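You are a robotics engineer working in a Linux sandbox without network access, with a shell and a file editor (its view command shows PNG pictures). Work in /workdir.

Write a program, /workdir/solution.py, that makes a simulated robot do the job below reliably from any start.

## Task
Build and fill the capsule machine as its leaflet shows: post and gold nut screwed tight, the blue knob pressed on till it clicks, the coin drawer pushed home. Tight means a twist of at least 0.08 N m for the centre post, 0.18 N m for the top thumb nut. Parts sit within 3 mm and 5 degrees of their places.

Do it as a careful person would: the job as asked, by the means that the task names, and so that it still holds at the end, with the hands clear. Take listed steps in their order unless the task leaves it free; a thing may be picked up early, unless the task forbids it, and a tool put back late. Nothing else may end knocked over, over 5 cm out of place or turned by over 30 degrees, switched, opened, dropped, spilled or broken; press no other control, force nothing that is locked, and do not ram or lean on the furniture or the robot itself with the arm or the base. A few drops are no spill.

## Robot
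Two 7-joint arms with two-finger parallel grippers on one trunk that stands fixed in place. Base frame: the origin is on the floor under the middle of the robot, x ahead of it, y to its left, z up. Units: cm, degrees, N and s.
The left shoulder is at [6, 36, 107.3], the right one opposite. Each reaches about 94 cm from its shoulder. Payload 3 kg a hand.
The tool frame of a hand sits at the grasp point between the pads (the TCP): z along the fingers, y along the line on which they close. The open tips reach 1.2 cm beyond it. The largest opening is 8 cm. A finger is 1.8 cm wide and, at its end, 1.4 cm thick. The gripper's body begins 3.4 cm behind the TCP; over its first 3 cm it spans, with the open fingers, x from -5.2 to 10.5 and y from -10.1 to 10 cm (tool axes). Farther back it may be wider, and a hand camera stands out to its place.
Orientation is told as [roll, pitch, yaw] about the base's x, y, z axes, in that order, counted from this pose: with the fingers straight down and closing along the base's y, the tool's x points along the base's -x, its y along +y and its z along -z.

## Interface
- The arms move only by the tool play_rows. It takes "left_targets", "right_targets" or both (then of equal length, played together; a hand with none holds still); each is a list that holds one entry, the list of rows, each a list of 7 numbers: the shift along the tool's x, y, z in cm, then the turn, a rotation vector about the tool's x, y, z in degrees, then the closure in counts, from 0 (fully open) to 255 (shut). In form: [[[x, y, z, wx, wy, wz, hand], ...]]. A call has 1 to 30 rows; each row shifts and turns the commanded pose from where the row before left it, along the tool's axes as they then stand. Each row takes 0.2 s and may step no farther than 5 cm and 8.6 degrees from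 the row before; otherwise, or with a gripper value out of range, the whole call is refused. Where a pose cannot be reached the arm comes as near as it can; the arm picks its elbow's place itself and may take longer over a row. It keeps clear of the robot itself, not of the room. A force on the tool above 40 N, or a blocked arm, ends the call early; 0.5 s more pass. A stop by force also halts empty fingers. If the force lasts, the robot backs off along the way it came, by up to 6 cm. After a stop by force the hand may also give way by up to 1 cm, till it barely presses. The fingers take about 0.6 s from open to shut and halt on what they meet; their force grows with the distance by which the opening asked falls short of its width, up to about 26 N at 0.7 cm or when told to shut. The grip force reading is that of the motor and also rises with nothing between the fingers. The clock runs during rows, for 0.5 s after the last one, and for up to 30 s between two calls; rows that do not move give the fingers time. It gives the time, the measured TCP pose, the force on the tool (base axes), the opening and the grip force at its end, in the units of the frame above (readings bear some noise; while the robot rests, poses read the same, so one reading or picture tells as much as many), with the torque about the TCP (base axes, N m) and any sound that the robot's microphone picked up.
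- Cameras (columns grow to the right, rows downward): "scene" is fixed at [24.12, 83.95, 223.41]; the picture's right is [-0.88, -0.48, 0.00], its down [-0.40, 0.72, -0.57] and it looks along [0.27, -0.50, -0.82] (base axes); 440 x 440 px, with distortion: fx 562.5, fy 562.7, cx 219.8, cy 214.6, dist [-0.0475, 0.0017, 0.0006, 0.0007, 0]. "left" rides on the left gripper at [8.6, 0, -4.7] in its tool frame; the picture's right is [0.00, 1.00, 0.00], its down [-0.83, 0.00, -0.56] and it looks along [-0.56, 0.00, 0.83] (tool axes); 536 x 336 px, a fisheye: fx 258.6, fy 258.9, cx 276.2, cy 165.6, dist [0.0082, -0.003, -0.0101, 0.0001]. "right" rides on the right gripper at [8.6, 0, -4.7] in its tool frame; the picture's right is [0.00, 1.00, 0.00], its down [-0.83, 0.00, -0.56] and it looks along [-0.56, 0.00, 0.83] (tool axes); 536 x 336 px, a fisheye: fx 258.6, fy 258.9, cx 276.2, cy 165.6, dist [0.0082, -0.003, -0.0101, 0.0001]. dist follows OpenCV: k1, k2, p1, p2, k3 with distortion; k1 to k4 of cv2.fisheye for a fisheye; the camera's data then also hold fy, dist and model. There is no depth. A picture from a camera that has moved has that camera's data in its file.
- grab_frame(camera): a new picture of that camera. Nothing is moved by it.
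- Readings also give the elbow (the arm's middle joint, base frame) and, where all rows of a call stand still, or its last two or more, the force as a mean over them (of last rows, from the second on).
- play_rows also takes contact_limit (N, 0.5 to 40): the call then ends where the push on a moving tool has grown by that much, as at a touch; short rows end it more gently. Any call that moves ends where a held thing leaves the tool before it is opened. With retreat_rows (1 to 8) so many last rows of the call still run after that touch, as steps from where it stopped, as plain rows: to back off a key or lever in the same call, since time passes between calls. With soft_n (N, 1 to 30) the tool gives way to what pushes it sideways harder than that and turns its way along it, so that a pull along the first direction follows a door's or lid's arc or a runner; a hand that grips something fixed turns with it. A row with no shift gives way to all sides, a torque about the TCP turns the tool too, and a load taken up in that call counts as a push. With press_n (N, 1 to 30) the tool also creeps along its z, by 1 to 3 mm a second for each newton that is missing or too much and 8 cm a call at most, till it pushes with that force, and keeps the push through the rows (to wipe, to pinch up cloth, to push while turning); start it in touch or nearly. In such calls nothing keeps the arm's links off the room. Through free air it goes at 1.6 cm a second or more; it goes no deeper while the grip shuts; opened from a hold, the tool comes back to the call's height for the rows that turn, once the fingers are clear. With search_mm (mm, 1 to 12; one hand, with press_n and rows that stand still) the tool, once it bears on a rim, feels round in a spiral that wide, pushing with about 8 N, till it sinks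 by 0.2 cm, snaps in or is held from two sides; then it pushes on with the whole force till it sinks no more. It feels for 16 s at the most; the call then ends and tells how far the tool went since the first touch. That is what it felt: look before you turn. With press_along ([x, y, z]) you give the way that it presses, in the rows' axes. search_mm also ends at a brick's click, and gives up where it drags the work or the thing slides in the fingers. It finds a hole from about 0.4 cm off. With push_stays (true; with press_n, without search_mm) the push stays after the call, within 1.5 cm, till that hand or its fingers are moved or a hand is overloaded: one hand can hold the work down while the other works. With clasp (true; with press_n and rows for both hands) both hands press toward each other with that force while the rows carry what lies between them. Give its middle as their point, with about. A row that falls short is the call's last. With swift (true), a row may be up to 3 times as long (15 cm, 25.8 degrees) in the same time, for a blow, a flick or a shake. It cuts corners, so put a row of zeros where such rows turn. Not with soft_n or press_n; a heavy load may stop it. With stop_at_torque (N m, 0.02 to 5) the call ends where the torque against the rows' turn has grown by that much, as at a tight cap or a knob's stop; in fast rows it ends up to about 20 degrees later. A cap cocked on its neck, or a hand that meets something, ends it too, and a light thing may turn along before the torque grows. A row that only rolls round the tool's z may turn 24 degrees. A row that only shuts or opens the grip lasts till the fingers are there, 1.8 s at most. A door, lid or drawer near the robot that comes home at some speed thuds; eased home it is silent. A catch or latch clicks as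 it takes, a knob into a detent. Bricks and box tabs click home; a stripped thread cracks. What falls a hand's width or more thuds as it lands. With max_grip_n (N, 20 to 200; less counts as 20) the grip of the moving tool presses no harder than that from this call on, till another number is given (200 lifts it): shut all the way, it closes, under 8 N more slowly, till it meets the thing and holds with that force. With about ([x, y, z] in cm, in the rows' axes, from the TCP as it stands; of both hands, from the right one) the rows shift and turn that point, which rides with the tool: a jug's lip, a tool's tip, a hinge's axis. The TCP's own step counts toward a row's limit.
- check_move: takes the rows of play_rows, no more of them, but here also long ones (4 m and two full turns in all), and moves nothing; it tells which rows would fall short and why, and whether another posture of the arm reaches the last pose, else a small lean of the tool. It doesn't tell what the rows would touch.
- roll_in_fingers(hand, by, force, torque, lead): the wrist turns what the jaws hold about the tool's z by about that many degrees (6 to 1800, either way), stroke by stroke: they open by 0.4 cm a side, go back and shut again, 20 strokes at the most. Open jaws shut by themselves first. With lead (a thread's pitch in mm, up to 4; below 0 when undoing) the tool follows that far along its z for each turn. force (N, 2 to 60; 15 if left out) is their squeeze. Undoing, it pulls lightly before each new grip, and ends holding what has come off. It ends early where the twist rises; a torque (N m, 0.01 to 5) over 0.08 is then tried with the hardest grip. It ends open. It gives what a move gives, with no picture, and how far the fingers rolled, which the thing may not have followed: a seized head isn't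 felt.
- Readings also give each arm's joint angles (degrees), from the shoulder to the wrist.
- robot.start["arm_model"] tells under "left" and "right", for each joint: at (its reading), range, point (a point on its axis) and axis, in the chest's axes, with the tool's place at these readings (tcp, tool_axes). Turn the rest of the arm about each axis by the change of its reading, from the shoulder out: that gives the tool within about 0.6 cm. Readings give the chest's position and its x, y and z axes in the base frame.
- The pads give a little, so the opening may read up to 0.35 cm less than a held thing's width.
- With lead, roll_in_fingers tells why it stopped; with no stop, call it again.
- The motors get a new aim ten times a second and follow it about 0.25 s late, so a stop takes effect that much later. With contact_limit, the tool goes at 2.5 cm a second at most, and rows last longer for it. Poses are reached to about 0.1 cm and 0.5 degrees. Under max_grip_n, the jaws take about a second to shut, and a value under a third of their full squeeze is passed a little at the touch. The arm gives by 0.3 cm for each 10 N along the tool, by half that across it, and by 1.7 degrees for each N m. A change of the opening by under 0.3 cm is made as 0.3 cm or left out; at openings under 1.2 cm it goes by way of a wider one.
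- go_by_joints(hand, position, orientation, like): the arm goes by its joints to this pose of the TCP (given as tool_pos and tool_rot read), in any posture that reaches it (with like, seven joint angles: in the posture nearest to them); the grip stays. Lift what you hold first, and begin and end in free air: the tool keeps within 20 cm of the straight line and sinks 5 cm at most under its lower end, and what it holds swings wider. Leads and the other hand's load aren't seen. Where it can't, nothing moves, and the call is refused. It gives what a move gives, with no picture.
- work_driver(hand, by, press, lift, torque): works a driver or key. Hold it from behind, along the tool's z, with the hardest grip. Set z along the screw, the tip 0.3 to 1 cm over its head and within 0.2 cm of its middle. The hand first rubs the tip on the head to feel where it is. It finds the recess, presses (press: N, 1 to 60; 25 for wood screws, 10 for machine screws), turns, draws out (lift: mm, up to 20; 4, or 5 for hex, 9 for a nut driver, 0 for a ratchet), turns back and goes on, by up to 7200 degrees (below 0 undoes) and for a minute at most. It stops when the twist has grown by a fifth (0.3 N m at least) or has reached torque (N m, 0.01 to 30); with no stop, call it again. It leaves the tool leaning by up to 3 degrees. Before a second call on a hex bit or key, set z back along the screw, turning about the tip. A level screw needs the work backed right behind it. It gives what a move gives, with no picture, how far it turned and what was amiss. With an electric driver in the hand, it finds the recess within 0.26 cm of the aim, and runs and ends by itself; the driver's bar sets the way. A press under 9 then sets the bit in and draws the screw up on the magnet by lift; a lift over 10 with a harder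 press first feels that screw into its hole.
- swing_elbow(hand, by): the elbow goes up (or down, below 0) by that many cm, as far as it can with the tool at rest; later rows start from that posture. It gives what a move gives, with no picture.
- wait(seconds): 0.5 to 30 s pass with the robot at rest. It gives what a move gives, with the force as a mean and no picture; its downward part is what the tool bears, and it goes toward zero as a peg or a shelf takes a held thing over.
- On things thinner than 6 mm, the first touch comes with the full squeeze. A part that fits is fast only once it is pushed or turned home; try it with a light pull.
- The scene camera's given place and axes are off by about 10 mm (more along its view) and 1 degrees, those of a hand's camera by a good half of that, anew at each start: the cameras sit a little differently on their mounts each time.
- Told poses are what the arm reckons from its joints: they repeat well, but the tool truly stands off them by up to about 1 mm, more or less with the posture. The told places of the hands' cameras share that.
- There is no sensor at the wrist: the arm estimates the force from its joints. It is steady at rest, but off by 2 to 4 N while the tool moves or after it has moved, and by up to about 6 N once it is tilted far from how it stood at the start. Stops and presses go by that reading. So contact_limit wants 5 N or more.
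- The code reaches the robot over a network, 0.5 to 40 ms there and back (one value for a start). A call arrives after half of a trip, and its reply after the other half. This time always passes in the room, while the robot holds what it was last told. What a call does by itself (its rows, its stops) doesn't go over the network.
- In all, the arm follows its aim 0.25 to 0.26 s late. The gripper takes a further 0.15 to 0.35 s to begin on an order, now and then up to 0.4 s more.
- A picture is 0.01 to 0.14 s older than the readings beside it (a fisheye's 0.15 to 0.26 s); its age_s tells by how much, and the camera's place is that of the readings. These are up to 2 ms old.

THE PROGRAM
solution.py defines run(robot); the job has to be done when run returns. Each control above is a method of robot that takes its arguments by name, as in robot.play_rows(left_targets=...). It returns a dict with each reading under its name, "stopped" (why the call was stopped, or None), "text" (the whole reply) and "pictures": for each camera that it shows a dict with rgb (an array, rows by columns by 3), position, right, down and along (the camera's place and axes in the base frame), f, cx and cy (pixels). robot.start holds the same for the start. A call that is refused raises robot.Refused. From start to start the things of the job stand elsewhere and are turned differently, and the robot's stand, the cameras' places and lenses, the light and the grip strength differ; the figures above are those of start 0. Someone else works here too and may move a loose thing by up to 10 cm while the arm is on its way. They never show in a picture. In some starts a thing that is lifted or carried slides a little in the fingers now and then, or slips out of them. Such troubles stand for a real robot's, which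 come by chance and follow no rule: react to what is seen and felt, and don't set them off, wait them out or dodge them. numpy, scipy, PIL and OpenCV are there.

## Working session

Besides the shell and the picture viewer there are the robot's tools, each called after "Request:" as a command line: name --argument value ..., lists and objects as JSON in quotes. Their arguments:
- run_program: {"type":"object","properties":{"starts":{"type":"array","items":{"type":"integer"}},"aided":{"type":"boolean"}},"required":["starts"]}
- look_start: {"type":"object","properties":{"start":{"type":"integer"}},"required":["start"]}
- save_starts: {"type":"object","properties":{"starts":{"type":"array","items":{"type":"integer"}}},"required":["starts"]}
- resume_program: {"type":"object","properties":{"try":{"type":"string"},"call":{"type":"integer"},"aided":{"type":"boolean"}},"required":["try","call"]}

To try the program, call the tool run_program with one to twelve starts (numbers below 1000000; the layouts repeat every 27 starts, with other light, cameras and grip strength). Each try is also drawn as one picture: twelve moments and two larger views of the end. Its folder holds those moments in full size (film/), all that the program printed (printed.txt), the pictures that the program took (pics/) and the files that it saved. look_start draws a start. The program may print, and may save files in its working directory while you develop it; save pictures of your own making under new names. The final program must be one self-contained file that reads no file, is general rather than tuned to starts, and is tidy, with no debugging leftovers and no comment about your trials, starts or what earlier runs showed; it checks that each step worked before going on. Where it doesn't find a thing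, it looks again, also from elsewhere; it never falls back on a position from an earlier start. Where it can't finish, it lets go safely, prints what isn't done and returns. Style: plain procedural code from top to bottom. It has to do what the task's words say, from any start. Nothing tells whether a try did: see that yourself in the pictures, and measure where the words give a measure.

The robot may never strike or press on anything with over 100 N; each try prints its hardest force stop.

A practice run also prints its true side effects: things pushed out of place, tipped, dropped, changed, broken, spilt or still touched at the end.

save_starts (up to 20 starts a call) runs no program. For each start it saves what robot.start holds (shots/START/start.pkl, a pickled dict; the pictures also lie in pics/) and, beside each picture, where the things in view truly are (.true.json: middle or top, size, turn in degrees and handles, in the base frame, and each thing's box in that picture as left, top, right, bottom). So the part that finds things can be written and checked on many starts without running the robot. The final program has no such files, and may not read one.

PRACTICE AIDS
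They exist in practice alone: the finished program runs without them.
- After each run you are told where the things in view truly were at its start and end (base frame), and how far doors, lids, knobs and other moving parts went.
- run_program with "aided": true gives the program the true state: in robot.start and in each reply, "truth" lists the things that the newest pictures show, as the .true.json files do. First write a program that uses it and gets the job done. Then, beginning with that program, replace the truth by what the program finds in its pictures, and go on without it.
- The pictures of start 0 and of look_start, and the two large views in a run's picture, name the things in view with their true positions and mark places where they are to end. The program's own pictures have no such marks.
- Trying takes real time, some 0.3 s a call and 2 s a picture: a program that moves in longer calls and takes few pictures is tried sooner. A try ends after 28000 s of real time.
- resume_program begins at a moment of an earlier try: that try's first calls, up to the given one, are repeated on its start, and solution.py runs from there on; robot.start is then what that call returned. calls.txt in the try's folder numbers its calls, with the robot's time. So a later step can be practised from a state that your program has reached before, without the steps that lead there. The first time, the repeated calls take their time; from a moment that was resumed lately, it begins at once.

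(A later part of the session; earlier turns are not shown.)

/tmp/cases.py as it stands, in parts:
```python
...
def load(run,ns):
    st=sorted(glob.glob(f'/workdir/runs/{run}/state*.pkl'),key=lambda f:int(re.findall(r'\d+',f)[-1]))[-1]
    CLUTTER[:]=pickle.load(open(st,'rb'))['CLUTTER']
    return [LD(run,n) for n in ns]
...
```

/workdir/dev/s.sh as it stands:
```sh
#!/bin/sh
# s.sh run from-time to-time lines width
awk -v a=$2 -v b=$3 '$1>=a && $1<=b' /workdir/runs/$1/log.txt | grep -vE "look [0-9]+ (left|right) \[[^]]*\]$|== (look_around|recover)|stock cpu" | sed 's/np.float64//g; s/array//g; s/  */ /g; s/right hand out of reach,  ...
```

Request:
run_program --starts '[7,12,29,33,40,11,13,9,4,10]' --aided true

```text
start 7: the program ran to its end; ended at 1246 s after 593 calls; force stops 0; side effects: none; picture: runs/026_start7/film.png
truly, at the start (base frame, cm): capsule machine base middle [73.5, -6.2, 78.8], turned -87.0 degrees; capsule wheel middle [66.2, 12.0, 75.2], turned -52.0 degrees; ring capsule middle [69.2, -16.9, 75.7], turned 122.0 degrees; ring capsule middle [70.0, -26.7, 75.7], turned 160.0 degrees; ring capsule middle [59.4, -7.2, 75.7], turned 99.0 degrees; ring capsule middle [59.6, -27.5, 75.7], turned 175.0 degrees; hopper tube middle [80.0, 22.5, 77.6], turned -90.0 degrees; hopper lid middle [80.0, -23.6, 75.9], turned -84.0 degrees; coin drawer middle [66.5, 25.2, 74.9], turned -113.0 degrees; centre post middle [90.2, 29.7, 78.9], turned -75.0 degrees; top thumb nut middle [84.5, 6.5, 74.9], turned -88.0 degrees; turn knob middle [69.7, 37.4, 74.9], turned -111.0 degrees; tall wire hoop middle [79.0, 42.6, 80.3], turned 0.0 degrees; low wire hoop middle [79.0, 46.1, 78.5], turned 0.0 degrees; tall wire hoop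 middle [79.0, 50.2, 80.3], turned 0.0 degrees; hoop block middle [79.0, 48.0, 75.0], turned -90.0 degrees
truly, at the end (base frame, cm): capsule machine base middle [73.6, -6.2, 78.8], turned -87.0 degrees; capsule wheel middle [76.7, -6.0, 81.2], turned -87.0 degrees; ring capsule middle [79.0, -3.5, 82.1], turned 79.0 degrees; ring capsule middle [79.3, -8.3, 82.1], turned 112.0 degrees; ring capsule middle [74.2, -3.7, 82.1], turned 137.0 degrees; ring capsule middle [74.4, -8.5, 82.1], turned -171.0 degrees; hopper tube middle [76.7, -6.0, 83.6], turned -118.0 degrees; hopper lid middle [76.8, -6.0, 88.4], turned -66.0 degrees; coin drawer middle [66.5, -9.8, 75.3], turned -87.0 degrees; centre post middle [76.7, -6.0, 87.0], turned -102.0 degrees; top thumb nut middle [76.7, -6.0, 91.3], turned -122.0 degrees; turn knob middle [67.5, -9.8, 78.9], turned -15.0 degrees; tall wire hoop middle [79.0, 42.6, 80.3], turned 0.0 degrees; low wire hoop middle [79.0, 46.1, 78.5], turned 0.0 degrees; tall wire hoop middle [79.0, 50.2, 80.3], turned 0.0 degrees; hoop block middle [79.0, 48.0, 75.0], turned -90.0 degrees
The machine is built and filled.

start 12: the program ran to its end; ended at 1177 s after 607 calls; force stops 0; side effects: lucky lid on the floor; picture: runs/026_start12/film.png
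truly, at the start (base frame, cm): capsule machine base middle [77.7, -5.6, 78.8], turned -82.0 degrees; capsule wheel middle [68.5, 13.0, 75.2], turned -93.0 degrees; ring capsule middle [69.5, -17.5, 75.7], turned 108.0 degrees; ring capsule middle [70.0, -23.4, 75.7], turned 163.0 degrees; ring capsule middle [63.1, -19.7, 75.7], turned 88.0 degrees; ring capsule middle [62.4, -14.0, 75.7], turned 169.0 degrees; hopper tube middle [84.3, 19.1, 77.6], turned -88.0 degrees; hopper lid middle [79.8, -22.8, 75.9], turned -86.0 degrees; coin drawer middle [66.8, 25.6, 74.9], turned -99.0 degrees; centre post middle [81.5, 32.3, 78.9], turned -88.0 degrees; top thumb nut middle [88.9, 6.9, 74.9], turned -95.0 degrees; turn knob middle [68.8, 35.0, 74.9], turned -78.0 degrees; tall wire hoop middle [79.0, 42.6, 80.3], turned 0.0 degrees
truly, at the end (base frame, cm): capsule machine base middle [68.9, -4.0, 78.8], turned -85.0 degrees; capsule wheel middle [72.1, -3.7, 81.2], turned -85.0 degrees; ring capsule middle [74.7, -5.9, 82.1], turned 49.0 degrees; ring capsule middle [74.3, -1.1, 82.1], turned -162.0 degrees; ring capsule middle [69.9, -6.3, 82.1], turned 94.0 degrees; ring capsule middle [69.5, -1.6, 82.1], turned -72.0 degrees; hopper tube middle [72.1, -3.7, 83.6], turned -99.0 degrees; hopper lid middle [60.9, -60.7, 1.9], turned 85.0 degrees; coin drawer middle [66.8, 25.6, 74.9], turned -99.0 degrees; centre post middle [72.1, -3.7, 87.0], turned -129.0 degrees; top thumb nut middle [88.9, 6.9, 74.9], turned -95.0 degrees; turn knob middle [68.8, 35.0, 74.9], turned -78.0 degrees; tall wire hoop middle [79.0, 42.6, 80.3], turned 0.0 degrees; low wire hoop middle [79.0, 46.1, 78.5], turned 0.0 degrees; tall wire hoop middle [79.0, 50.2, 80.3], turned 0.0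 degrees; hoop block middle [79.0, 48.0, 75.0], turned -90.0 degrees
Stopped: can't find the lid. Not done: put the lid on, put the nut on, screw the nut tight, press the knob on, push the drawer home

start 29: the program ran to its end; ended at 1260 s after 708 calls; force stops 0; side effects: none; picture: runs/026_start29/film.png
truly, at the start (base frame, cm): capsule machine base middle [75.6, -5.3, 78.8], turned -85.0 degrees; capsule wheel middle [69.8, 12.1, 75.2], turned -72.0 degrees; ring capsule middle [68.2, -18.4, 75.7], turned 124.0 degrees; ring capsule middle [71.9, -23.9, 75.7], turned 176.0 degrees; ring capsule middle [59.4, -18.9, 75.7], turned 140.0 degrees; ring capsule middle [65.3, -27.0, 75.7], turned -154.0 degrees; hopper tube middle [82.7, 20.6, 77.6], turned -90.0 degrees; hopper lid middle [81.7, -22.6, 75.9], turned -97.0 degrees; coin drawer middle [69.3, 23.7, 74.9], turned -86.0 degrees; centre post middle [77.0, 33.5, 78.9], turned -61.0 degrees; top thumb nut middle [83.5, 8.7, 74.9], turned -80.0 degrees; turn knob middle [58.5, 32.7, 74.9], turned -103.0 degrees; tall wire hoop middle [79.0, 42.6, 80.3], turned 0.0 degrees; post holder middle [77.0, 33.5, 75.0], turned -61.0 degrees; low wire hoop middle [79.0, 46.1, 78.5], turned 0.0 degrees; tall wire hoop middle [79.0, 50.2, 80.3], turned 0.0 degrees
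truly, at the end (base frame, cm): capsule machine base middle [74.8, -5.0, 78.8], turned -89.0 degrees; capsule wheel middle [77.9, -4.9, 81.2], turned -88.0 degrees; ring capsule middle [80.4, -7.2, 82.1], turned -176.0 degrees; ring capsule middle [80.3, -2.4, 82.1], turned 138.0 degrees; ring capsule middle [75.6, -7.3, 82.1], turned -174.0 degrees; ring capsule middle [75.5, -2.5, 82.1], turned -47.0 degrees; hopper tube middle [78.0, -4.9, 83.6], turned -111.0 degrees; hopper lid middle [77.9, -4.9, 88.4], turned -97.0 degrees; coin drawer middle [67.6, -8.4, 75.3], turned -89.0 degrees; centre post middle [77.9, -4.9, 87.0], turned -134.0 degrees; top thumb nut middle [77.9, -4.9, 91.3], turned 140.0 degrees; turn knob middle [68.6, -8.4, 78.9], turned -86.0 degrees; tall wire hoop middle [79.0, 42.6, 80.3], turned 0.0 degrees; low wire hoop middle [79.0, 46.1, 78.5], turned 0.0 degrees; tall wire hoop middle [79.0, 50.2, 80.3], turned 0.0 degrees; post holder middle [77.0, 33.5, 75.0], turned -61.0 degrees
The machine is built and filled.

start 33: the program ran to its end; ended at 1158 s after 530 calls; force stops 0; side effects: none; picture: runs/026_start33/film.png
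truly, at the start (base frame, cm): capsule machine base middle [72.8, -6.4, 78.8], turned -97.0 degrees; capsule wheel middle [68.0, 10.7, 75.2], turned -71.0 degrees; ring capsule middle [70.1, -19.0, 75.7], turned 117.0 degrees; ring capsule middle [70.0, -27.1, 75.7], turned 165.0 degrees; ring capsule middle [62.8, -17.9, 75.7], turned 99.0 degrees; ring capsule middle [58.3, -23.6, 75.7], turned 144.0 degrees; hopper tube middle [78.8, 23.0, 77.6], turned -89.0 degrees; hopper lid middle [80.9, -22.8, 75.9], turned -81.0 degrees; coin drawer middle [60.3, 25.2, 74.9], turned -95.0 degrees; centre post middle [79.2, 33.3, 78.9], turned -91.0 degrees; top thumb nut middle [84.8, 8.5, 74.9], turned -82.0 degrees; turn knob middle [63.0, 33.8, 74.9], turned -109.0 degrees; tall wire hoop middle [79.0, 42.6, 80.3], turned 0.0 degrees; post holder middle [79.2, 33.3, 75.0], turned -91.0 degrees; low wire hoop middle [79.0, 46.1, 78.5], turned 0.0 degrees; tall wire hoop middle [79.0, 50.2, 80.3], turned 0.0 degrees
truly, at the end (base frame, cm): capsule machine base middle [72.7, -6.4, 78.8], turned -98.0 degrees; capsule wheel middle [75.8, -6.9, 81.2], turned 172.0 degrees; ring capsule middle [78.5, -4.9, 82.1], turned 80.0 degrees; ring capsule middle [73.7, -4.1, 82.1], turned -128.0 degrees; ring capsule middle [77.9, -9.6, 82.1], turned -1.0 degrees; ring capsule middle [73.1, -8.9, 82.1], turned 168.0 degrees; hopper tube middle [75.9, -6.9, 83.6], turned -98.0 degrees; hopper lid middle [75.9, -6.9, 88.4], turned -77.0 degrees; coin drawer middle [65.1, -8.6, 75.3], turned -98.0 degrees; centre post middle [75.8, -6.9, 87.0], turned -144.0 degrees; top thumb nut middle [75.8, -6.9, 91.3], turned -163.0 degrees; turn knob middle [66.1, -8.8, 78.9], turned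 -100.0 degrees; tall wire hoop middle [79.0, 42.6, 80.3], turned 0.0 degrees; low wire hoop middle [79.0, 46.1, 78.5], turned 0.0 degrees; tall wire hoop middle [79.0, 50.2, 80.3], turned 0.0 degrees; post holder middle [79.2, 33.3, 75.0], turned -91.0 degrees
The machine is built and filled.

start 40: the program ran to its end; ended at 578 s after 264 calls; force stops 0; side effects: none; picture: runs/026_start40/film.png
truly, at the start (base frame, cm): capsule machine base middle [77.9, -4.7, 78.8], turned -93.0 degrees; capsule wheel middle [64.8, 13.7, 75.2], turned -86.0 degrees; ring capsule middle [71.2, -17.7, 75.7], turned 86.0 degrees; ring capsule middle [68.8, -22.3, 75.7], turned -178.0 degrees; ring capsule middle [65.4, -16.6, 75.7], turned 102.0 degrees; ring capsule middle [61.3, -22.4, 75.7], turned 161.0 degrees; hopper tube middle [79.4, 24.6, 77.6], turned -95.0 degrees; hopper lid middle [85.1, -21.8, 75.9], turned -102.0 degrees; coin drawer middle [65.8, 25.4, 74.9], turned -96.0 degrees; centre post middle [91.1, 28.2, 78.9], turned -108.0 degrees; top thumb nut middle [80.8, 9.4, 74.9], turned -120.0 degrees; turn knob middle [63.5, 33.5, 74.9], turned -119.0 degrees; tall wire hoop middle [79.0, 42.6, 80.3], turned 0.0 degrees
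truly, at the end (base frame, cm): capsule machine base middle [74.1, -5.6, 78.8], turned -93.0 degrees; capsule wheel middle [77.2, -5.8, 81.2], turned 176.0 degrees; ring capsule middle [71.2, -17.8, 75.7], turned 86.0 degrees; ring capsule middle [68.8, -22.3, 75.7], turned -178.0 degrees; ring capsule middle [65.4, -16.6, 75.7], turned 102.0 degrees; ring capsule middle [70.9, -14.9, 75.4], turned -107.0 degrees; hopper tube middle [79.4, 24.6, 77.6], turned -95.0 degrees; hopper lid middle [85.1, -21.8, 75.9], turned -102.0 degrees; coin drawer middle [65.8, 25.4, 74.9], turned -96.0 degrees; centre post middle [91.1, 28.2, 78.9], turned -108.0 degrees; top thumb nut middle [80.8, 9.4, 74.9], turned -120.0 degrees; turn knob middle [63.5, 33.5, 74.9], turned -119.0 degrees; tall wire hoop middle [79.0, 42.6, 80.3], turned 0.0 degrees; low wire hoop middle [79.0, 46.1, 78.5], turned 0.0 degrees; tall wire hoop middle [79.0, 50.2, 80.3], turned 0.0 degrees; hoop block middle [79.0, 48.0, 75.0], turned -90.0 degrees
Stopped: can't get at the capsule. Not done: put in capsule 1, put in capsule 2, put in capsule 3, put in capsule 4, put the post on the stud, screw the post down, tighten the post, put the tube in, put the lid on, put the nut on, screw the nut tight, press the knob on, push the drawer home

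start 11: the program ran to its end; ended at 1073 s after 507 calls; force stops 0; side effects: none; picture: runs/026_start11/film.png
truly, at the start (base frame, cm): capsule machine base middle [74.7, -5.6, 78.8], turned -85.0 degrees; capsule wheel middle [66.8, 11.7, 75.2], turned -67.0 degrees; ring capsule middle [68.5, -18.9, 75.7], turned 83.0 degrees; ring capsule middle [68.6, -27.5, 75.7], turned -176.0 degrees; ring capsule middle [59.6, -10.2, 75.7], turned 123.0 degrees; ring capsule middle [61.3, -24.1, 75.7], turned 159.0 degrees; hopper tube middle [82.9, 23.7, 77.6], turned -92.0 degrees; hopper lid middle [84.1, -23.6, 75.9], turned -86.0 degrees; coin drawer middle [71.2, 25.9, 74.9], turned -78.0 degrees; centre post middle [85.1, 36.0, 78.9], turned -65.0 degrees; top thumb nut middle [81.6, 12.6, 74.9], turned -75.0 degrees; turn knob middle [62.9, 30.1, 74.9], turned -102.0 degrees; tall wire hoop middle [79.0, 42.6, 80.3], turned 0.0 degrees; low wire hoop middle [79.0, 46.1, 78.5], turned 0.0 degrees; tall wire hoop middle [79.0, 50.2, 80.3], turned 0.0 degrees; post holder middle [85.1, 36.0, 75.0], turned -65.0 degrees
truly, at the end (base frame, cm): capsule machine base middle [75.1, -5.6, 78.8], turned -89.0 degrees; capsule wheel middle [78.2, -5.6, 81.2], turned -179.0 degrees; ring capsule middle [80.7, -7.9, 82.1], turned 144.0 degrees; ring capsule middle [80.6, -3.2, 82.1], turned -131.0 degrees; ring capsule middle [75.9, -8.0, 82.1], turned 154.0 degrees; ring capsule middle [75.8, -3.2, 82.1], turned 100.0 degrees; hopper tube middle [78.2, -5.6, 83.6], turned -92.0 degrees; hopper lid middle [78.2, -5.6, 88.4], turned -71.0 degrees; coin drawer middle [67.8, -9.0, 75.3], turned -90.0 degrees; centre post middle [78.2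, -5.6, 87.0], turned -124.0 degrees; top thumb nut middle [78.2, -5.6, 91.3], turned -167.0 degrees; turn knob middle [68.9, -9.0, 78.9], turned -76.0 degrees; tall wire hoop middle [79.0, 42.6, 80.3], turned 0.0 degrees; low wire hoop middle [79.0, 46.1, 78.5], turned 0.0 degrees; tall wire hoop middle [79.0, 50.2, 80.3], turned 0.0 degrees; hoop block middle [79.0, 48.0, 75.0], turned -90.0 degrees
The machine is built and filled.

start 13: the program ran to its end; ended at 1106 s after 531 calls; force stops 1, the hardest at 40 N; side effects: none; picture: runs/026_start13/film.png
truly, at the start (base frame, cm): capsule machine base middle [77.9, -4.7, 78.8], turned -93.0 degrees; capsule wheel middle [64.8, 13.7, 75.2], turned -86.0 degrees; ring capsule middle [71.1, -17.7, 75.7], turned 86.0 degrees; ring capsule middle [68.8, -22.3, 75.7], turned -178.0 degrees; ring capsule middle [65.4, -16.6, 75.7], turned 102.0 degrees; ring capsule middle [61.3, -22.4, 75.7], turned 161.0 degrees; hopper tube middle [79.4, 24.5, 77.6], turned -95.0 degrees; hopper lid middle [85.1, -21.9, 75.9], turned -102.0 degrees; coin drawer middle [65.8, 25.3, 74.9], turned -96.0 degrees; centre post middle [91.1, 28.2, 78.9], turned -108.0 degrees; top thumb nut middle [80.8, 9.3, 74.9], turned -120.0 degrees; turn knob middle [63.5, 33.5, 74.9], turned -119.0 degrees; tall wire hoop middle [79.0, 42.6, 80.3], turned 0.0 degrees; low wire hoop middle [79.0, 46.1, 78.5], turned 0.0 degrees; tall wire hoop middle [79.0, 50.2, 80.3], turned 0.0 degrees; hoop block middle [79.0, 48.0, 75.0], turned -90.0 degrees
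truly, at the end (base frame, cm): capsule machine base middle [74.4, -5.6, 78.8], turned -95.0 degrees; capsule wheel middle [77.5, -5.8, 81.2], turned 176.0 degrees; ring capsule middle [80.0, -3.7, 82.1], turned 82.0 degrees; ring capsule middle [75.3, -3.3, 82.1], turned -138.0 degrees; ring capsule middle [79.7, -8.4, 82.1], turned 53.0 degrees; ring capsule middle [74.9, -8.0, 82.1], turned 13.0 degrees; hopper tube middle [77.4, -5.8, 83.6], turned -117.0 degrees; hopper lid middle [77.4, -5.8, 88.4], turned -93.0 degrees; coin drawer middle [66.9, -8.2, 75.3], turned -95.0 degrees; centre post middle [77.5, -5.8, 87.0], turned -127.0 degrees; top thumb nut middle [77.5, -5.8, 91.3], turned -165.0 degrees; turn knob middle [67.9, -8.3, 78.9], turned 12.0 degrees; tall wire hoop middle [79.0, 42.6, 80.3], turned 0.0 degrees; low wire hoop middle [79.0, 46.1, 78.5], turned 0.0 degrees; tall wire hoop middle [79.0, 50.2, 80.3], turned 0.0 degrees; hoop block middle [79.0, 48.0, 75.0], turned -90.0 degrees
The machine is built and filled.

start 9: the program ran to its end; ended at 1123 s after 495 calls; force stops 0; side effects: none; picture: runs/026_start9/film.png
truly, at the start (base frame, cm): capsule machine base middle [72.2, -4.7, 78.8], turned -92.0 degrees; capsule wheel middle [69.6, 11.3, 75.2], turned -70.0 degrees; ring capsule middle [75.4, -18.9, 75.7], turned 112.0 degrees; ring capsule middle [70.2, -17.8, 75.7], turned 166.0 degrees; ring capsule middle [61.8, -15.7, 75.7], turned 144.0 degrees; ring capsule middle [68.9, -25.4, 75.7], turned -162.0 degrees; hopper tube middle [84.5, 25.1, 77.6], turned -83.0 degrees; hopper lid middle [88.9, -20.4, 75.9], turned -86.0 degrees; coin drawer middle [65.5, 25.7, 74.9], turned -79.0 degrees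; centre post middle [90.5, 36.6, 78.9], turned -98.0 degrees; top thumb nut middle [80.6, 8.1, 74.9], turned -69.0 degrees; turn knob middle [71.0, 34.4, 74.9], turned -101.0 degrees; tall wire hoop middle [79.0, 42.6, 80.3], turned 0.0 degrees; low wire hoop middle [79.0, 46.1, 78.5], turned 0.0 degrees; tall wire hoop middle [79.0, 50.2, 80.3], turned 0.0 degrees
truly, at the end (base frame, cm): capsule machine base middle [72.5, -4.8, 78.8], turned -94.0 degrees; capsule wheel middle [75.6, -5.1, 81.2], turned 177.0 degrees; ring capsule middle [78.1, -2.8, 82.1], turned -97.0 degrees; ring capsule middle [77.8, -7.6, 82.1], turned 62.0 degrees; ring capsule middle [73.1, -7.4, 82.1], turned 155.0 degrees; ring capsule middle [73.4, -2.6, 82.1], turned -91.0 degrees; hopper tube middle [75.7, -5.0, 83.6], turned -98.0 degrees; hopper lid middle [75.7, -5.1, 88.4], turned -74.0 degrees; coin drawer middle [65.0, -7.6, 75.3], turned -93.0 degrees; centre post middle [75.6, -5.0, 87.0], turned -101.0 degrees; top thumb nut middle [75.6, -5.0, 91.3], turned -93.0 degrees; turn knob middle [66.1, -7.7, 78.9], turned -110.0 degrees; tall wire hoop middle [79.0, 42.6, 80.3], turned 0.0 degrees; low wire hoop middle [79.0, 46.1, 78.5], turned 0.0 degrees; tall wire hoop middle [79.0, 50.2, 80.3], turned 0.0 degrees; hoop block middle [79.0, 48.0, 75.0], turned -90.0 degrees
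The machine is built and filled.

start 4: the program ran to its end; ended at 354 s after 191 calls; force stops 1, the hardest at 42 N; side effects: lucky capsule2 on the floor; picture: runs/026_start4/film.png
truly, at the start (base frame, cm): capsule machine base middle [75.3, -6.0, 78.8], turned -94.0 degrees; capsule wheel middle [70.5, 9.7, 75.2], turned -89.0 degrees; ring capsule middle [70.4, -18.9, 75.7], turned 90.0 degrees; ring capsule middle [57.8, -14.1, 75.7], turned 175.0 degrees; ring capsule middle [64.4, -18.6, 75.7], turned 118.0 degrees; ring capsule middle [71.4, -26.3, 75.7], turned 164.0 degrees; hopper tube middle [82.5, 20.1, 77.6], turned -87.0 degrees; hopper lid middle [81.9, -22.4, 75.9], turned -80.0 degrees; coin drawer middle [60.9, 25.5, 74.9], turned -92.0 degrees; centre post middle [77.9, 33.3, 78.9], turned -104.0 degrees; top thumb nut middle [81.4, 5.9, 74.9], turned -65.0 degrees; turn knob middle [72.5, 23.1, 74.9], turned -60.0 degrees; tall wire hoop middle [79.0, 42.6, 80.3], turned 0.0 degrees; post holder middle [77.9, 33.3, 75.0], turned -104.0 degrees; low wire hoop middle [79.0, 46.1, 78.5], turned 0.0 degrees; tall wire hoop middle [79.0, 50.2, 80.3], turned 0.0 degrees
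truly, at the end (base frame, cm): capsule machine base middle [75.4, -5.9, 78.8], turned -94.0 degrees; capsule wheel middle [78.5, -6.1, 81.2], turned -91.0 degrees; ring capsule middle [70.4, -18.9, 75.7], turned 90.0 degrees; ring capsule middle [73.2, 2.3, 1.7], turned 138.0 degrees; ring capsule middle [64.4, -18.6, 75.7], turned 118.0 degrees; ring capsule middle [71.4, -26.3, 75.7], turned 164.0 degrees; hopper tube middle [82.5, 20.1, 77.6], turned -87.0 degrees; hopper lid middle [81.9, -22.4, 75.9], turned -80.0 degrees; coin drawer middle [60.9, 25.5, 74.9], turned -92.0 degrees; centre post middle [77.9, 33.3, 78.9], turned -104.0 degrees; top thumb nut middle [81.4, 5.9, 74.9], turned -65.0 degrees; turn knob middle [72.5, 23.1, 74.9], turned -60.0 degrees; tall wire hoop middle [79.0, 42.6, 80.3], turned 0.0 degrees; low wire hoop middle [79.0, 46.1, 78.5], turned 0.0 degrees; tall wire hoop middle [79.0, 50.2, 80.3], turned 0.0 degrees; post holder middle [77.9, 33.3, 75.0], turned -104.0 degrees
Stopped: the fingers did not close on it as they should. Not done: put in capsule 1, put in capsule 2, put in capsule 3, put in capsule 4, put the post on the stud, screw the post down, tighten the post, put the tube in, put the lid on, put the nut on, screw the nut tight, press the knob on, push the drawer home

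start 10: the program ran to its end; ended at 1162 s after 538 calls; force stops 0; side effects: none; picture: runs/026_start10/film.png
truly, at the start (base frame, cm): capsule machine base middle [77.6, -6.3, 78.8], turned -82.0 degrees; capsule wheel middle [68.0, 9.3, 75.2], turned -90.0 degrees; ring capsule middle [63.2, -8.3, 75.7], turned 131.0 degrees; ring capsule middle [70.3, -18.8, 75.7], turned -157.0 degrees; ring capsule middle [60.4, -13.7, 75.7], turned 83.0 degrees; ring capsule middle [60.7, -20.6, 75.7], turned -153.0 degrees; hopper tube middle [80.5, 23.9, 77.6], turned -90.0 degrees; hopper lid middle [81.3, -24.0, 75.9], turned -93.0 degrees; coin drawer middle [60.8, 21.1, 74.9], turned -93.0 degrees; centre post middle [83.6, 34.1, 78.9], turned -76.0 degrees; top thumb nut middle [84.0, 11.7, 74.9], turned -74.0 degrees; turn knob middle [70.4, 26.7, 74.9], turned -105.0 degrees; tall wire hoop middle [79.0, 42.6, 80.3], turned 0.0 degrees
truly, at the end (base frame, cm): capsule machine base middle [75.0, -7.9, 78.8], turned -83.0 degrees; capsule wheel middle [78.1, -7.5, 81.2], turned -82.0 degrees; ring capsule middle [75.5, -5.5, 82.1], turned 63.0 degrees; ring capsule middle [80.2, -4.8, 82.1], turned 164.0 degrees; ring capsule middle [80.9, -9.6, 82.1], turned 67.0 degrees; ring capsule middle [76.1, -10.2, 82.1], turned -115.0 degrees; hopper tube middle [78.2, -7.5, 83.6], turned -101.0 degrees; hopper lid middle [78.2, -7.5, 88.4], turned -87.0 degrees; coin drawer middle [68.2, -12.1, 75.3], turned -83.0 degrees; centre post middle [78.1, -7.5, 87.0], turned -114.0 degrees; top thumb nut middle [78.1, -7.5, 91.3], turned -133.0 degrees; turn knob middle [69.2, -11.9, 78.9], turned 37.0 degrees; tall wire hoop middle [79.0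, 42.6, 80.3], turned 0.0 degrees; low wire hoop middle [79.0, 46.1, 78.5], turned 0.0 degrees; tall wire hoop middle [79.0, 50.2, 80.3], turned 0.0 degrees; hoop block middle [79.0, 48.0, 75.0], turned -90.0 degrees
The machine is built and filled.
```

```bash
cd /workdir; for s in 7 12 29 33 40 11 13 9 4 10; do echo "--- $s"; grep -E "DROP|CRASH|seek|!!|go_b|force on the tool (rose|above)|40 N" runs/026_start$s/log.txt | sed 's/np.float64//g; s/array//g; s/  */ /g; s/#[0-9]* //; s/Setback in //; s/cpu [0-9.]* //' | cut -c1-118 | head -9; done
```

```text
--- 7
 145.7 ~~ DROP capsule [59.45 -7.19 84.27] lean 0
 148.7 !! bring_over_seat it slipped out of the fingers
 167.2 seek capsule 3 [(([59.36, -7.2 , 75.37]), 90, (0.78), (0.75), 'err [-0.07 -0.05 -0.03] tilt 90/91')]
 239.2 seek capsule 3 [(([ 62.71, -21.56, 75.37]), 90, (0.83), (0.77), 'err [ 0.01 0.01 -0.03] tilt 90/91')]
 297.8 seek capsule 3 [(([ 59.88, -19.88, 74. ]), 0, (0.78), (0.93), 'err [-0.02 0.02 0.03]')]
 424.0 ~~ DROP capsule [79.1 -8.34 84.31] lean 0
 427.3 !! bring_over_seat it slipped out of the fingers
 435.4 go_b right {'position': [52.0, -36.0, 101.3], 'orientation': [0, 0, 0], 'like': [10.7, -20.3, 6.9, 141.0, 2.8, 
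 452.9 seek capsule 3 [(([79.21, -8.23, 80.52]), 1, (0.69), (0.7), 'err [ 0.07 -0.04 0.15] tilt 1/0')]
--- 12
 206.2 ~~ DROP capsule [ 62.34 -13.97 84.15] lean 0
 209.6 !! bring_over_seat it slipped out of the fingers
 225.8 seek capsule 3 [(([ 62.49, -14.01, 75.37]), 90, (0.87), (0.8), 'err [ 0.07 0. -0.03] tilt 90/91')]
 299.7 seek capsule 3 [(([62.7 , 10.74, 75.37]), 90, (0.78), (0.74), 'err [-0.03 0.03 -0.03] tilt 90/91')]
 353.6 seek capsule 3 [(([63.41, 13.33, 74. ]), 0, (0.73), (0.97), 'err [0.11 0.03 0.03]')]
 471.4 ~~ DROP capsule [ 69.46 -17.39 84.25] lean 0
 474.6 !! bring_over_seat it slipped out of the fingers
 490.4 seek capsule 3 [(([ 68.89, -18.16, 75.37]), 90, (0.84), (0.7), 'err [ 0.01 0.03 -0.03] tilt 90/91')]
 554.5 seek capsule 3 [(([ 65.97, -18.06, 75.37]), 90, (0.83), (0.75), 'err [ 0.12 0.03 -0.03] tilt 90/91')]
--- 29
 173.3 ~~ DROP capsule [ 59.37 -18.97 79.07] lean 0
 176.8 !! bring_over_seat it slipped out of the fingers
 195.2 seek capsule 3 [(([ 59.34, -18.86, 74. ]), 0, (0.81), (0.93), 'err [-0.06 0.04 0.03]')]
 807.6 ~~ DROP tube [81.17 11.94 93.07] lean 0
 810.4 !! bring_over_seat it slipped out of the fingers
 824.3 seek tube 3 [(([81.39, 11.14, 74. ]), 0, 0, (0.95), 'err [-0.01 -0.06 0. ]')]
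1193.1 ~~ DROP drawer [65.94 9.08 81.39] lean 0
1196.1 !! bring_over_seat it slipped out of the fingers
1216.0 seek drawer 3 [(([65.75, 9.08, 74. ]), 0, (0.94), (0.92), 'err [-0.05 -0.02 0.02] dyaw -0')]
--- 33
 169.5 ~~ DROP capsule [ 58.27 -23.76 84.18] lean 0
 172.8 !! bring_over_seat it slipped out of the fingers
 190.7 seek capsule 3 [(([ 59.58, -25.84, 74. ]), 0, (0.76), (0.92), 'err [-0.12 -0.04 0.03]')]
 319.2 ~~ DROP capsule [ 70.04 -18.9 85.73] lean 0
 322.7 !! bring_over_seat it slipped out of the fingers
 339.2 seek capsule 3 [(([ 61.68, -18.9 , 75.37]), 90, (0.71), (0.78), 'err [-0.04 0.01 -0.03] tilt 90/91')]
 397.3 seek capsule 3 [(([ 65.19, -23.47, 74. ]), 0, (0.74), (0.95), 'err [-0.01 0.03 0.03]')]
 781.1 ~~ DROP lid [75.86 -6.81 92.89] lean 0
 784.4 !! bring_over_seat it slipped out of the fingers
--- 40
 133.5 !! play it slipped out of the fingers
 149.8 seek wheel 3 [(([64.69, 13.67, 73.99]), 0, (0.98), (0.96), 'err [-0.01 -0.02 0.04] dyaw 0')]
 224.6 ~~ DROP capsule [74.6 -8.08 84.3 ] lean 0
 227.8 !! bring_over_seat it slipped out of the fingers
 245.7 seek capsule 3 [(([74.41, -8.2 , 81.4 ]), 17, (0.68), (0.78), 'err [0.1 0.23 0.95] tilt 17/0')]
 300.6 ~~ DROP capsule [ 68.5 -14.57 84.21] lean 0
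 303.8 !! bring_over_seat it slipped out of the fingers
 321.2 seek capsule 3 [(([ 69.14, -14.36, 75.37]), 90, (0.8), (0.63), 'err [-0.1 0.05 -0.03] tilt 90/91')]
 321.2 !! fetch can't get at the capsule
--- 11
 144.2 ~~ DROP capsule [ 59.63 -10.26 79.13] lean 0
 147.4 !! bring_over_seat it slipped out of the fingers
 165.8 seek capsule 3 [(([ 59.58, -10.28, 74. ]), 0, (0.85), (0.91), 'err [-0.02 -0.08 0.03]')]
 919.2 ~~ DROP knob [63.49 25.54 81.42] lean 0
 922.5 !! bring_over_seat it slipped out of the fingers
 939.4 seek knob 3 [(([63.45, 26.35, 74. ]), 0, (0.89), (1.0), 'err [0.05 0.05 0. ]')]
1001.1 ~~ DROP drawer [71.25 25.85 78.88] lean 0
1004.2 !! bring_over_seat it slipped out of the fingers
1023.3 seek drawer 3 [(([71.17, 25.96, 74. ]), 0, (0.94), (0.94), 'err [-0.03 0.06 0.02] dyaw -0')]
--- 13
 178.2 ~~ DROP capsule [ 61.32 -22.35 84.18] lean 0
 181.6 !! bring_over_seat it slipped out of the fingers
 199.6 seek capsule 3 [(([ 61.61, -22.66, 75.37]), 90, (0.88), (0.85), 'err [-0.07 -0.05 -0.03] tilt 90/91')]
 245.4 seek capsule 3 [(([ 60.28, -21.55, 74. ]), 0, (0.8), (0.97), 'err [-0.02 0.05 0.03]')]
 653.1 ~~ DROP tube [79.28 24.7 81.97] lean 0
 656.1 !! bring_over_seat it slipped out of the fingers
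 669.9 seek tube 3 [(([79.2 , 24.77, 74. ]), 0, 0, (0.95), 'err [0. 0.17 0. ]')]
 772.4 ~~ DROP nut [80.81 9.54 92.81] lean 0
 775.6 !! bring_over_seat it slipped out of the fingers
--- 9
 215.3 ~~ DROP capsule [ 73.88 -12.6 84.22] lean 0
 218.3 !! bring_over_seat it slipped out of the fingers
 236.9 seek capsule 3 [(([ 69.63, -21.24, 74. ]), 0, (0.78), (0.93), 'err [ 0.03 -0.04 0.03]')]
1005.0 ~~ DROP knob [65.93 -7.62 81.54] lean 0
1008.0 !! bring_over_seat it slipped out of the fingers
1028.5 seek knob 3 [(([65.97, -7.72, 78.18]), 4, (0.78), (0.89), 'err [-0.02 0.05 0.08] tilt 4/0')]
--- 4
 138.8 ~~ DROP capsule [ 57.85 -14.15 81.7 ] lean 0
 142.2 !! bring_over_seat it slipped out of the fingers
 160.6 seek capsule 3 [(([ 57.85, -14.13, 74. ]), 0, (0.82), (0.86), 'err [-0.05 -0.03 0.03]')]
 189.4 ~~ DROP capsule [ 57.82 -14.14 84.2 ] lean 0
 192.7 !! bring_over_seat it slipped out of the fingers
 210.6 seek capsule 3 [(([80.65, -8.82, 80.17]), 9, 0, (0.74), 'err [ 9.99 10. 6.18] tilt 9/0')]
 234.6 !! reach_down the open fingers met something
 253.7 !! reach_down the open fingers met something
 277.2 !! reach_down the open fingers met something
--- 10
 161.1 ~~ DROP capsule [ 60.47 -13.76 79.1 ] lean 0
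 164.3 !! bring_over_seat it slipped out of the fingers
 181.5 seek capsule 3 [(([ 60.44, -13.75, 74. ]), 0, (0.81), (0.97), 'err [0.04 0.05 0.03]')]
 209.9 ~~ DROP capsule [ 63.03 -13.13 84.24] lean 0
 213.6 !! bring_over_seat it slipped out of the fingers
 230.6 seek capsule 3 [(([ 63.32, -12.91, 75.37]), 90, (0.82), (0.68), 'err [ 0.04 0.02 -0.03] tilt 90/91')]
 282.2 seek capsule 3 [(([ 68.65, -27.14, 74. ]), 0, (0.78), (0.96), 'err [ 0.05 -0.04 0.03]')]
1091.8 ~~ DROP drawer [61.21 12.7 81.44] lean 0
1094.8 !! bring_over_seat it slipped out of the fingers
```

```bash
cd /workdir; T=$(grep "DROP lid" runs/026_start12/log.txt | awk '{print $1}'); grep -E "DROP|slipped" runs/026_start12/log.txt | tail -2 | cut -c1-100; dev/s.sh 026_start12 ${T:-900} 1100 7 150; echo; grep -hE "stopped" runs/026_start13/log.txt | grep -v "contact_limit\|roll" | sed 's/  */ /g' | cut -c1-230 | head -3; grep -B6 -hE "stopped" runs/026_start4/log.txt | grep -vE "contact_limit|refit|look|==|stock|plan" | sed 's/  */ /g' | cut -c1-200 | head -6; dev/s.sh 026_start40 321 400 30 120 | uniq -f2 | head -8; grep -c go_b runs/026_*/log.txt | cut -d/ -f2- | tr '\n' ' '
```

```text
 989.1 #506   ~~ DROP lid [74.29 -9.26 92.9 ] lean 1
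 992.4 #508 !! Setback in bring_over_seat it slipped out of the fingers
 989.1 #506 ~~ DROP lid [74.29 -9.26 92.9 ] lean 1
 989.1 #507 play right {} [74.3, -9.13, 96.42] F [-3.1, 0.1, 2.2] M [-0.06, -0.34, 0.21] w 3.49 heard: thud
 991.1 #508 play right {} [74.3, -9.13, 96.42] F [-3.1, 0.1, 2.0] M [-0.05, -0.32, 0.21] w 0.0 heard: thud
 992.4 #508 !! Setback in bring_over_seat it slipped out of the fingers
1009.0 #521 seek lid 3 cpu 0.3 [([60.9, -60.7, 1.9], 85.0, 0)]
1044.5 #545 seek lid 7 cpu 0.9 [([60.9, -60.7, 1.9], 85.0, 0)]
1082.8 #562 seek lid 5 cpu 0.8 [([60.9, -60.7, 1.9], 85.0, 0)]

 701.9 #376 play left {'press_n': 6, 'search_mm': 3} [77.53, -0.1, 86.56] F [0.3, 1.5, 1.2] M [-0.28, 0.03, -0.16] w 0.32 the left tool went since the first touch: [-0.24, 0.14, 0.04] stopped in row 5 (left hand): it sank and bear
1054.7 #495 play left {'press_n': 6, 'search_mm': 3} [67.78, -8.32, 79.76] F [-2.8, 1.5, 1.7] M [-0.22, -0.28, -0.08] w 3.13 the left tool went since the first touch: [-0.08, 0.01, -0.72] stopped in row 5 (left hand): it sank and 
 101.6 #58 held w 2.18 seems [ 0.01 0.08 -0.06] sup 0.80/200 err [ 0.03 0.03 -0.05] dyaw -0
 108.4 #65 over seat [0. 0. 6.] yaw -20
--
--
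--
--
 321.2 #193 seek capsule 3 cpu 0.9 [(([ 69.14, -14.36, 75.37]), 90, (0.8), (0.63), 'err [-0.1 0.05 -0.03] tilt 90/91')]
 321.2 #193 == seat_capsule
 321.2 #193 !plan none capsule [ 69.14 -14.36 75.37]
 321.2 #193 !! Setback in fetch can't get at the capsule
 350.4 #197 seek capsule 1 cpu 0.5 [(([ 69.18, -14.33, 75.37]), 90, (0.8), (0.79), 'err [-0.11 -0.05 -0.03] tilt 90/91')
 350.4 #197 == seat_capsule
 350.4 #197 !plan none capsule [ 69.18 -14.33 75.37]
 350.4 #197 !! Setback in fetch can't get at the capsule
026_start10/log.txt:0 026_start11/log.txt:0 026_start12/log.txt:1 026_start13/log.txt:1 026_start29/log.txt:0 026_start33/log.txt:0 026_start4/log.txt:0 026_start40/log.txt:0 026_start7/log.txt:1 026_start9/log.txt:0 
```

```bash
cd /workdir; for s in 13 4; do awk '{for(i=1;i<=NF;i++) if($i=="F"){gsub(/[][,]/,"",$(i+1));gsub(/[][,]/,"",$(i+2));gsub(/[][,]/,"",$(i+3)); f=sqrt($(i+1)^2+$(i+2)^2+$(i+3)^2); if(f>17) print substr($0,1,260)}}' runs/026_start$s/log.txt | sed 's/  */ /g' | head -4; done; grep -h "stopped" runs/026_start{13,4}/log.txt | sed 's/.*stopped/stopped/; s/[0-9.]\+/N/g' | cut -c1-110 | sort | uniq -c; for s in 7 12 13; do grep -B3 go_b runs/026_start$s/log.txt | sed 's/  */ /g; s/F .* w / /; s/hand out of reach, approached as far as the arm can//' | cut -c1-150 | head -3; done
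```

```text
1060.0 #497 play left {'press_n': 18} [67.78, -8.37, 79.72] F -7.4 6.3 17.2 M [-0.18, -0.12, -0.08] w 3.13
1061.5 #498 play left {'press_n': 22} [67.76, -8.35, 79.61] F -9.7 7.5 21.6 M [-0.04, -0.11, -0.1] w 3.13 heard: snap
      2 stopped in row N (left hand): it sank and bears again, or is held from two sides; the commanded pose is now th
      2 stopped in row N (left hand): the force on the tool changed by as much as was asked; the commanded pose now l
      4 stopped in row N (left hand): the force on the tool changed by as much as was asked; the commanded pose now li
      1 stopped in row N (left hand): the force on the tool passed its limit at N N (the readings are from after the 
      5 stopped in row N (right hand): the force on the tool changed by as much as was asked; the commanded pose now 
      6 stopped in row N (right hand): the force on the tool changed by as much as was asked; the commanded pose now l
      1 stopped in row N (right hand): the force on the tool passed its limit at N N (the readings are from after the
      2 stopped: the twist at the wrist rose to the torque asked for
 427.3 #241 == recover
 432.2 #246 play right {} [78.96, -9.24, 97.88]  7.95 right : row 8 (row 8: the arm is stretched; short by 0.2 cm
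 434.4 #247 play right {} [78.73, -9.38, 99.32]  7.95 right : row 2 (row 2: the arm is stretched; short by 1.6 cm
 700.0 #402 look 85 left [72.1 -3.74 96.04]
 700.0 #402 seated post err [-0.01 -0.06 -0. ] | base err [ 0.07 -0.01 -0.02] dyaw 0
 700.0 #402 == spin_post
 775.6 #421 == recover
 779.7 #426 play left {} [80.69, 7.64, 97.82]  7.96 left : row 9 (row 9: the arm is stretched; short by 0.3 cm 
 782.1 #427 play left {} [80.44, 7.7, 99.34]  7.96 left : row 2 (row 2: the arm is stretched; short by 1.6 cm 
```

```bash
cd /workdir; for s in 13 4; do grep -B4 -A3 "passed its limit" runs/026_start$s/log.txt | grep -v "refit [a-z]* sup [0-9.]* seen [0-9]* match [0-4]" | sed 's/  */ /g; s/stopped in.*//' | cut -c1-150; echo; done; dev/s.sh 026_start12 700 720 5 150; python3 - <<'E'
import pickle,glob
for n in (84,85):
    h,pic,r,t,s=pickle.load(open(f'/workdir/runs/026_start12/v{n:03d}.pkl','rb')); print(r['left_joint angles'],r['right_joint angles'])
E
```

```text
1066.5 #501 == push_drawer
1066.5 #502 plan drawer [65.82 25.46 74. ] left yaw -6 tilt 10 room 2.0 cpu 0.7
1072.5 #506 look 102 left [62.89 25.75 82.52]
1073.5 #508 play left {'contact_limit': 8} [63.06, 25.69, 75.4] F [-0.6, 1.1, 2.4] M [-0.16, 0.07, -0.14] w 3.13 
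1078.3 #511 look 103 left [63.06 25.69 75.46] held err [ 0.28 0.12 -0.08] dyaw -0
1078.3 #511 held w 1.15 seems [ 0.01 0. -0.03] sup 0.67/12 err [ 0.28 0.12 -0.08] dyaw -0
1083.7 #515 look 104 left [58.17 -7.52 82.87] held err [0.3 0.06 0.03] dyaw 0

 303.4 #165 plan capsule [80.61 -8.8 80.17] right yaw -38 tilt 5 room 2.0 cpu 10.6
 317.7 #169 look 35 right [80.22 -8.94 89.64]
 318.8 #171 play right {'contact_limit': 8} [80.41, -8.93, 82.98] F [1.2, -0.6, 5.6] M [-0.07, 0.24, -0.04] w 4.59
 323.6 #176 play right {} [80.33, -9.19, 82.7] F [1.1, -0.1, 0.7] M [0.05, 0.26, 0.01] w 0.82 
 325.4 #177 !! Setback in shut_on the fingers did not close on it as they should
 325.4 #177 == recover
 327.9 #180 look 36 right [80.27 -9.22 94.72]

 700.0 #402 seated post err [-0.01 -0.06 -0. ] | base err [ 0.07 -0.01 -0.02] dyaw 0
 700.0 #402 == spin_post
 706.5 #407 go_b right {'position': [52.0, -36.0, 101.3], 'orientation': [0, 0, 0], 'like': [16.9, -9.8, 5.6, 130.9, 1.1, 58.8, 21.8]} [52.0, -36.03, 
 715.3 #410 refit base sup 0.94 seen 209 match 0.94 moved [-0.05 0.14 0. ] err [ 0.02 0.14 -0.02] dyaw 0
 716.1 #412 play right {'contact_limit': 8} [72.01, -3.47, 89.95] F [-1.6, 1.3, 3.0] M [0.05, -0.22, 0.03] w 2.03
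[9.9, 57.7, 36.3, 61.9, -31.9, 69.5, 82.5] [-101.0, 42.3, 106.8, 137.0, -45.0, 65.8, 33.5]
[10.6, 54.7, 36.6, 59.4, -30.2, 74.0, 81.6] [-101.0, 42.3, 106.8, 137.0, -45.0, 65.8, 33.5]
```

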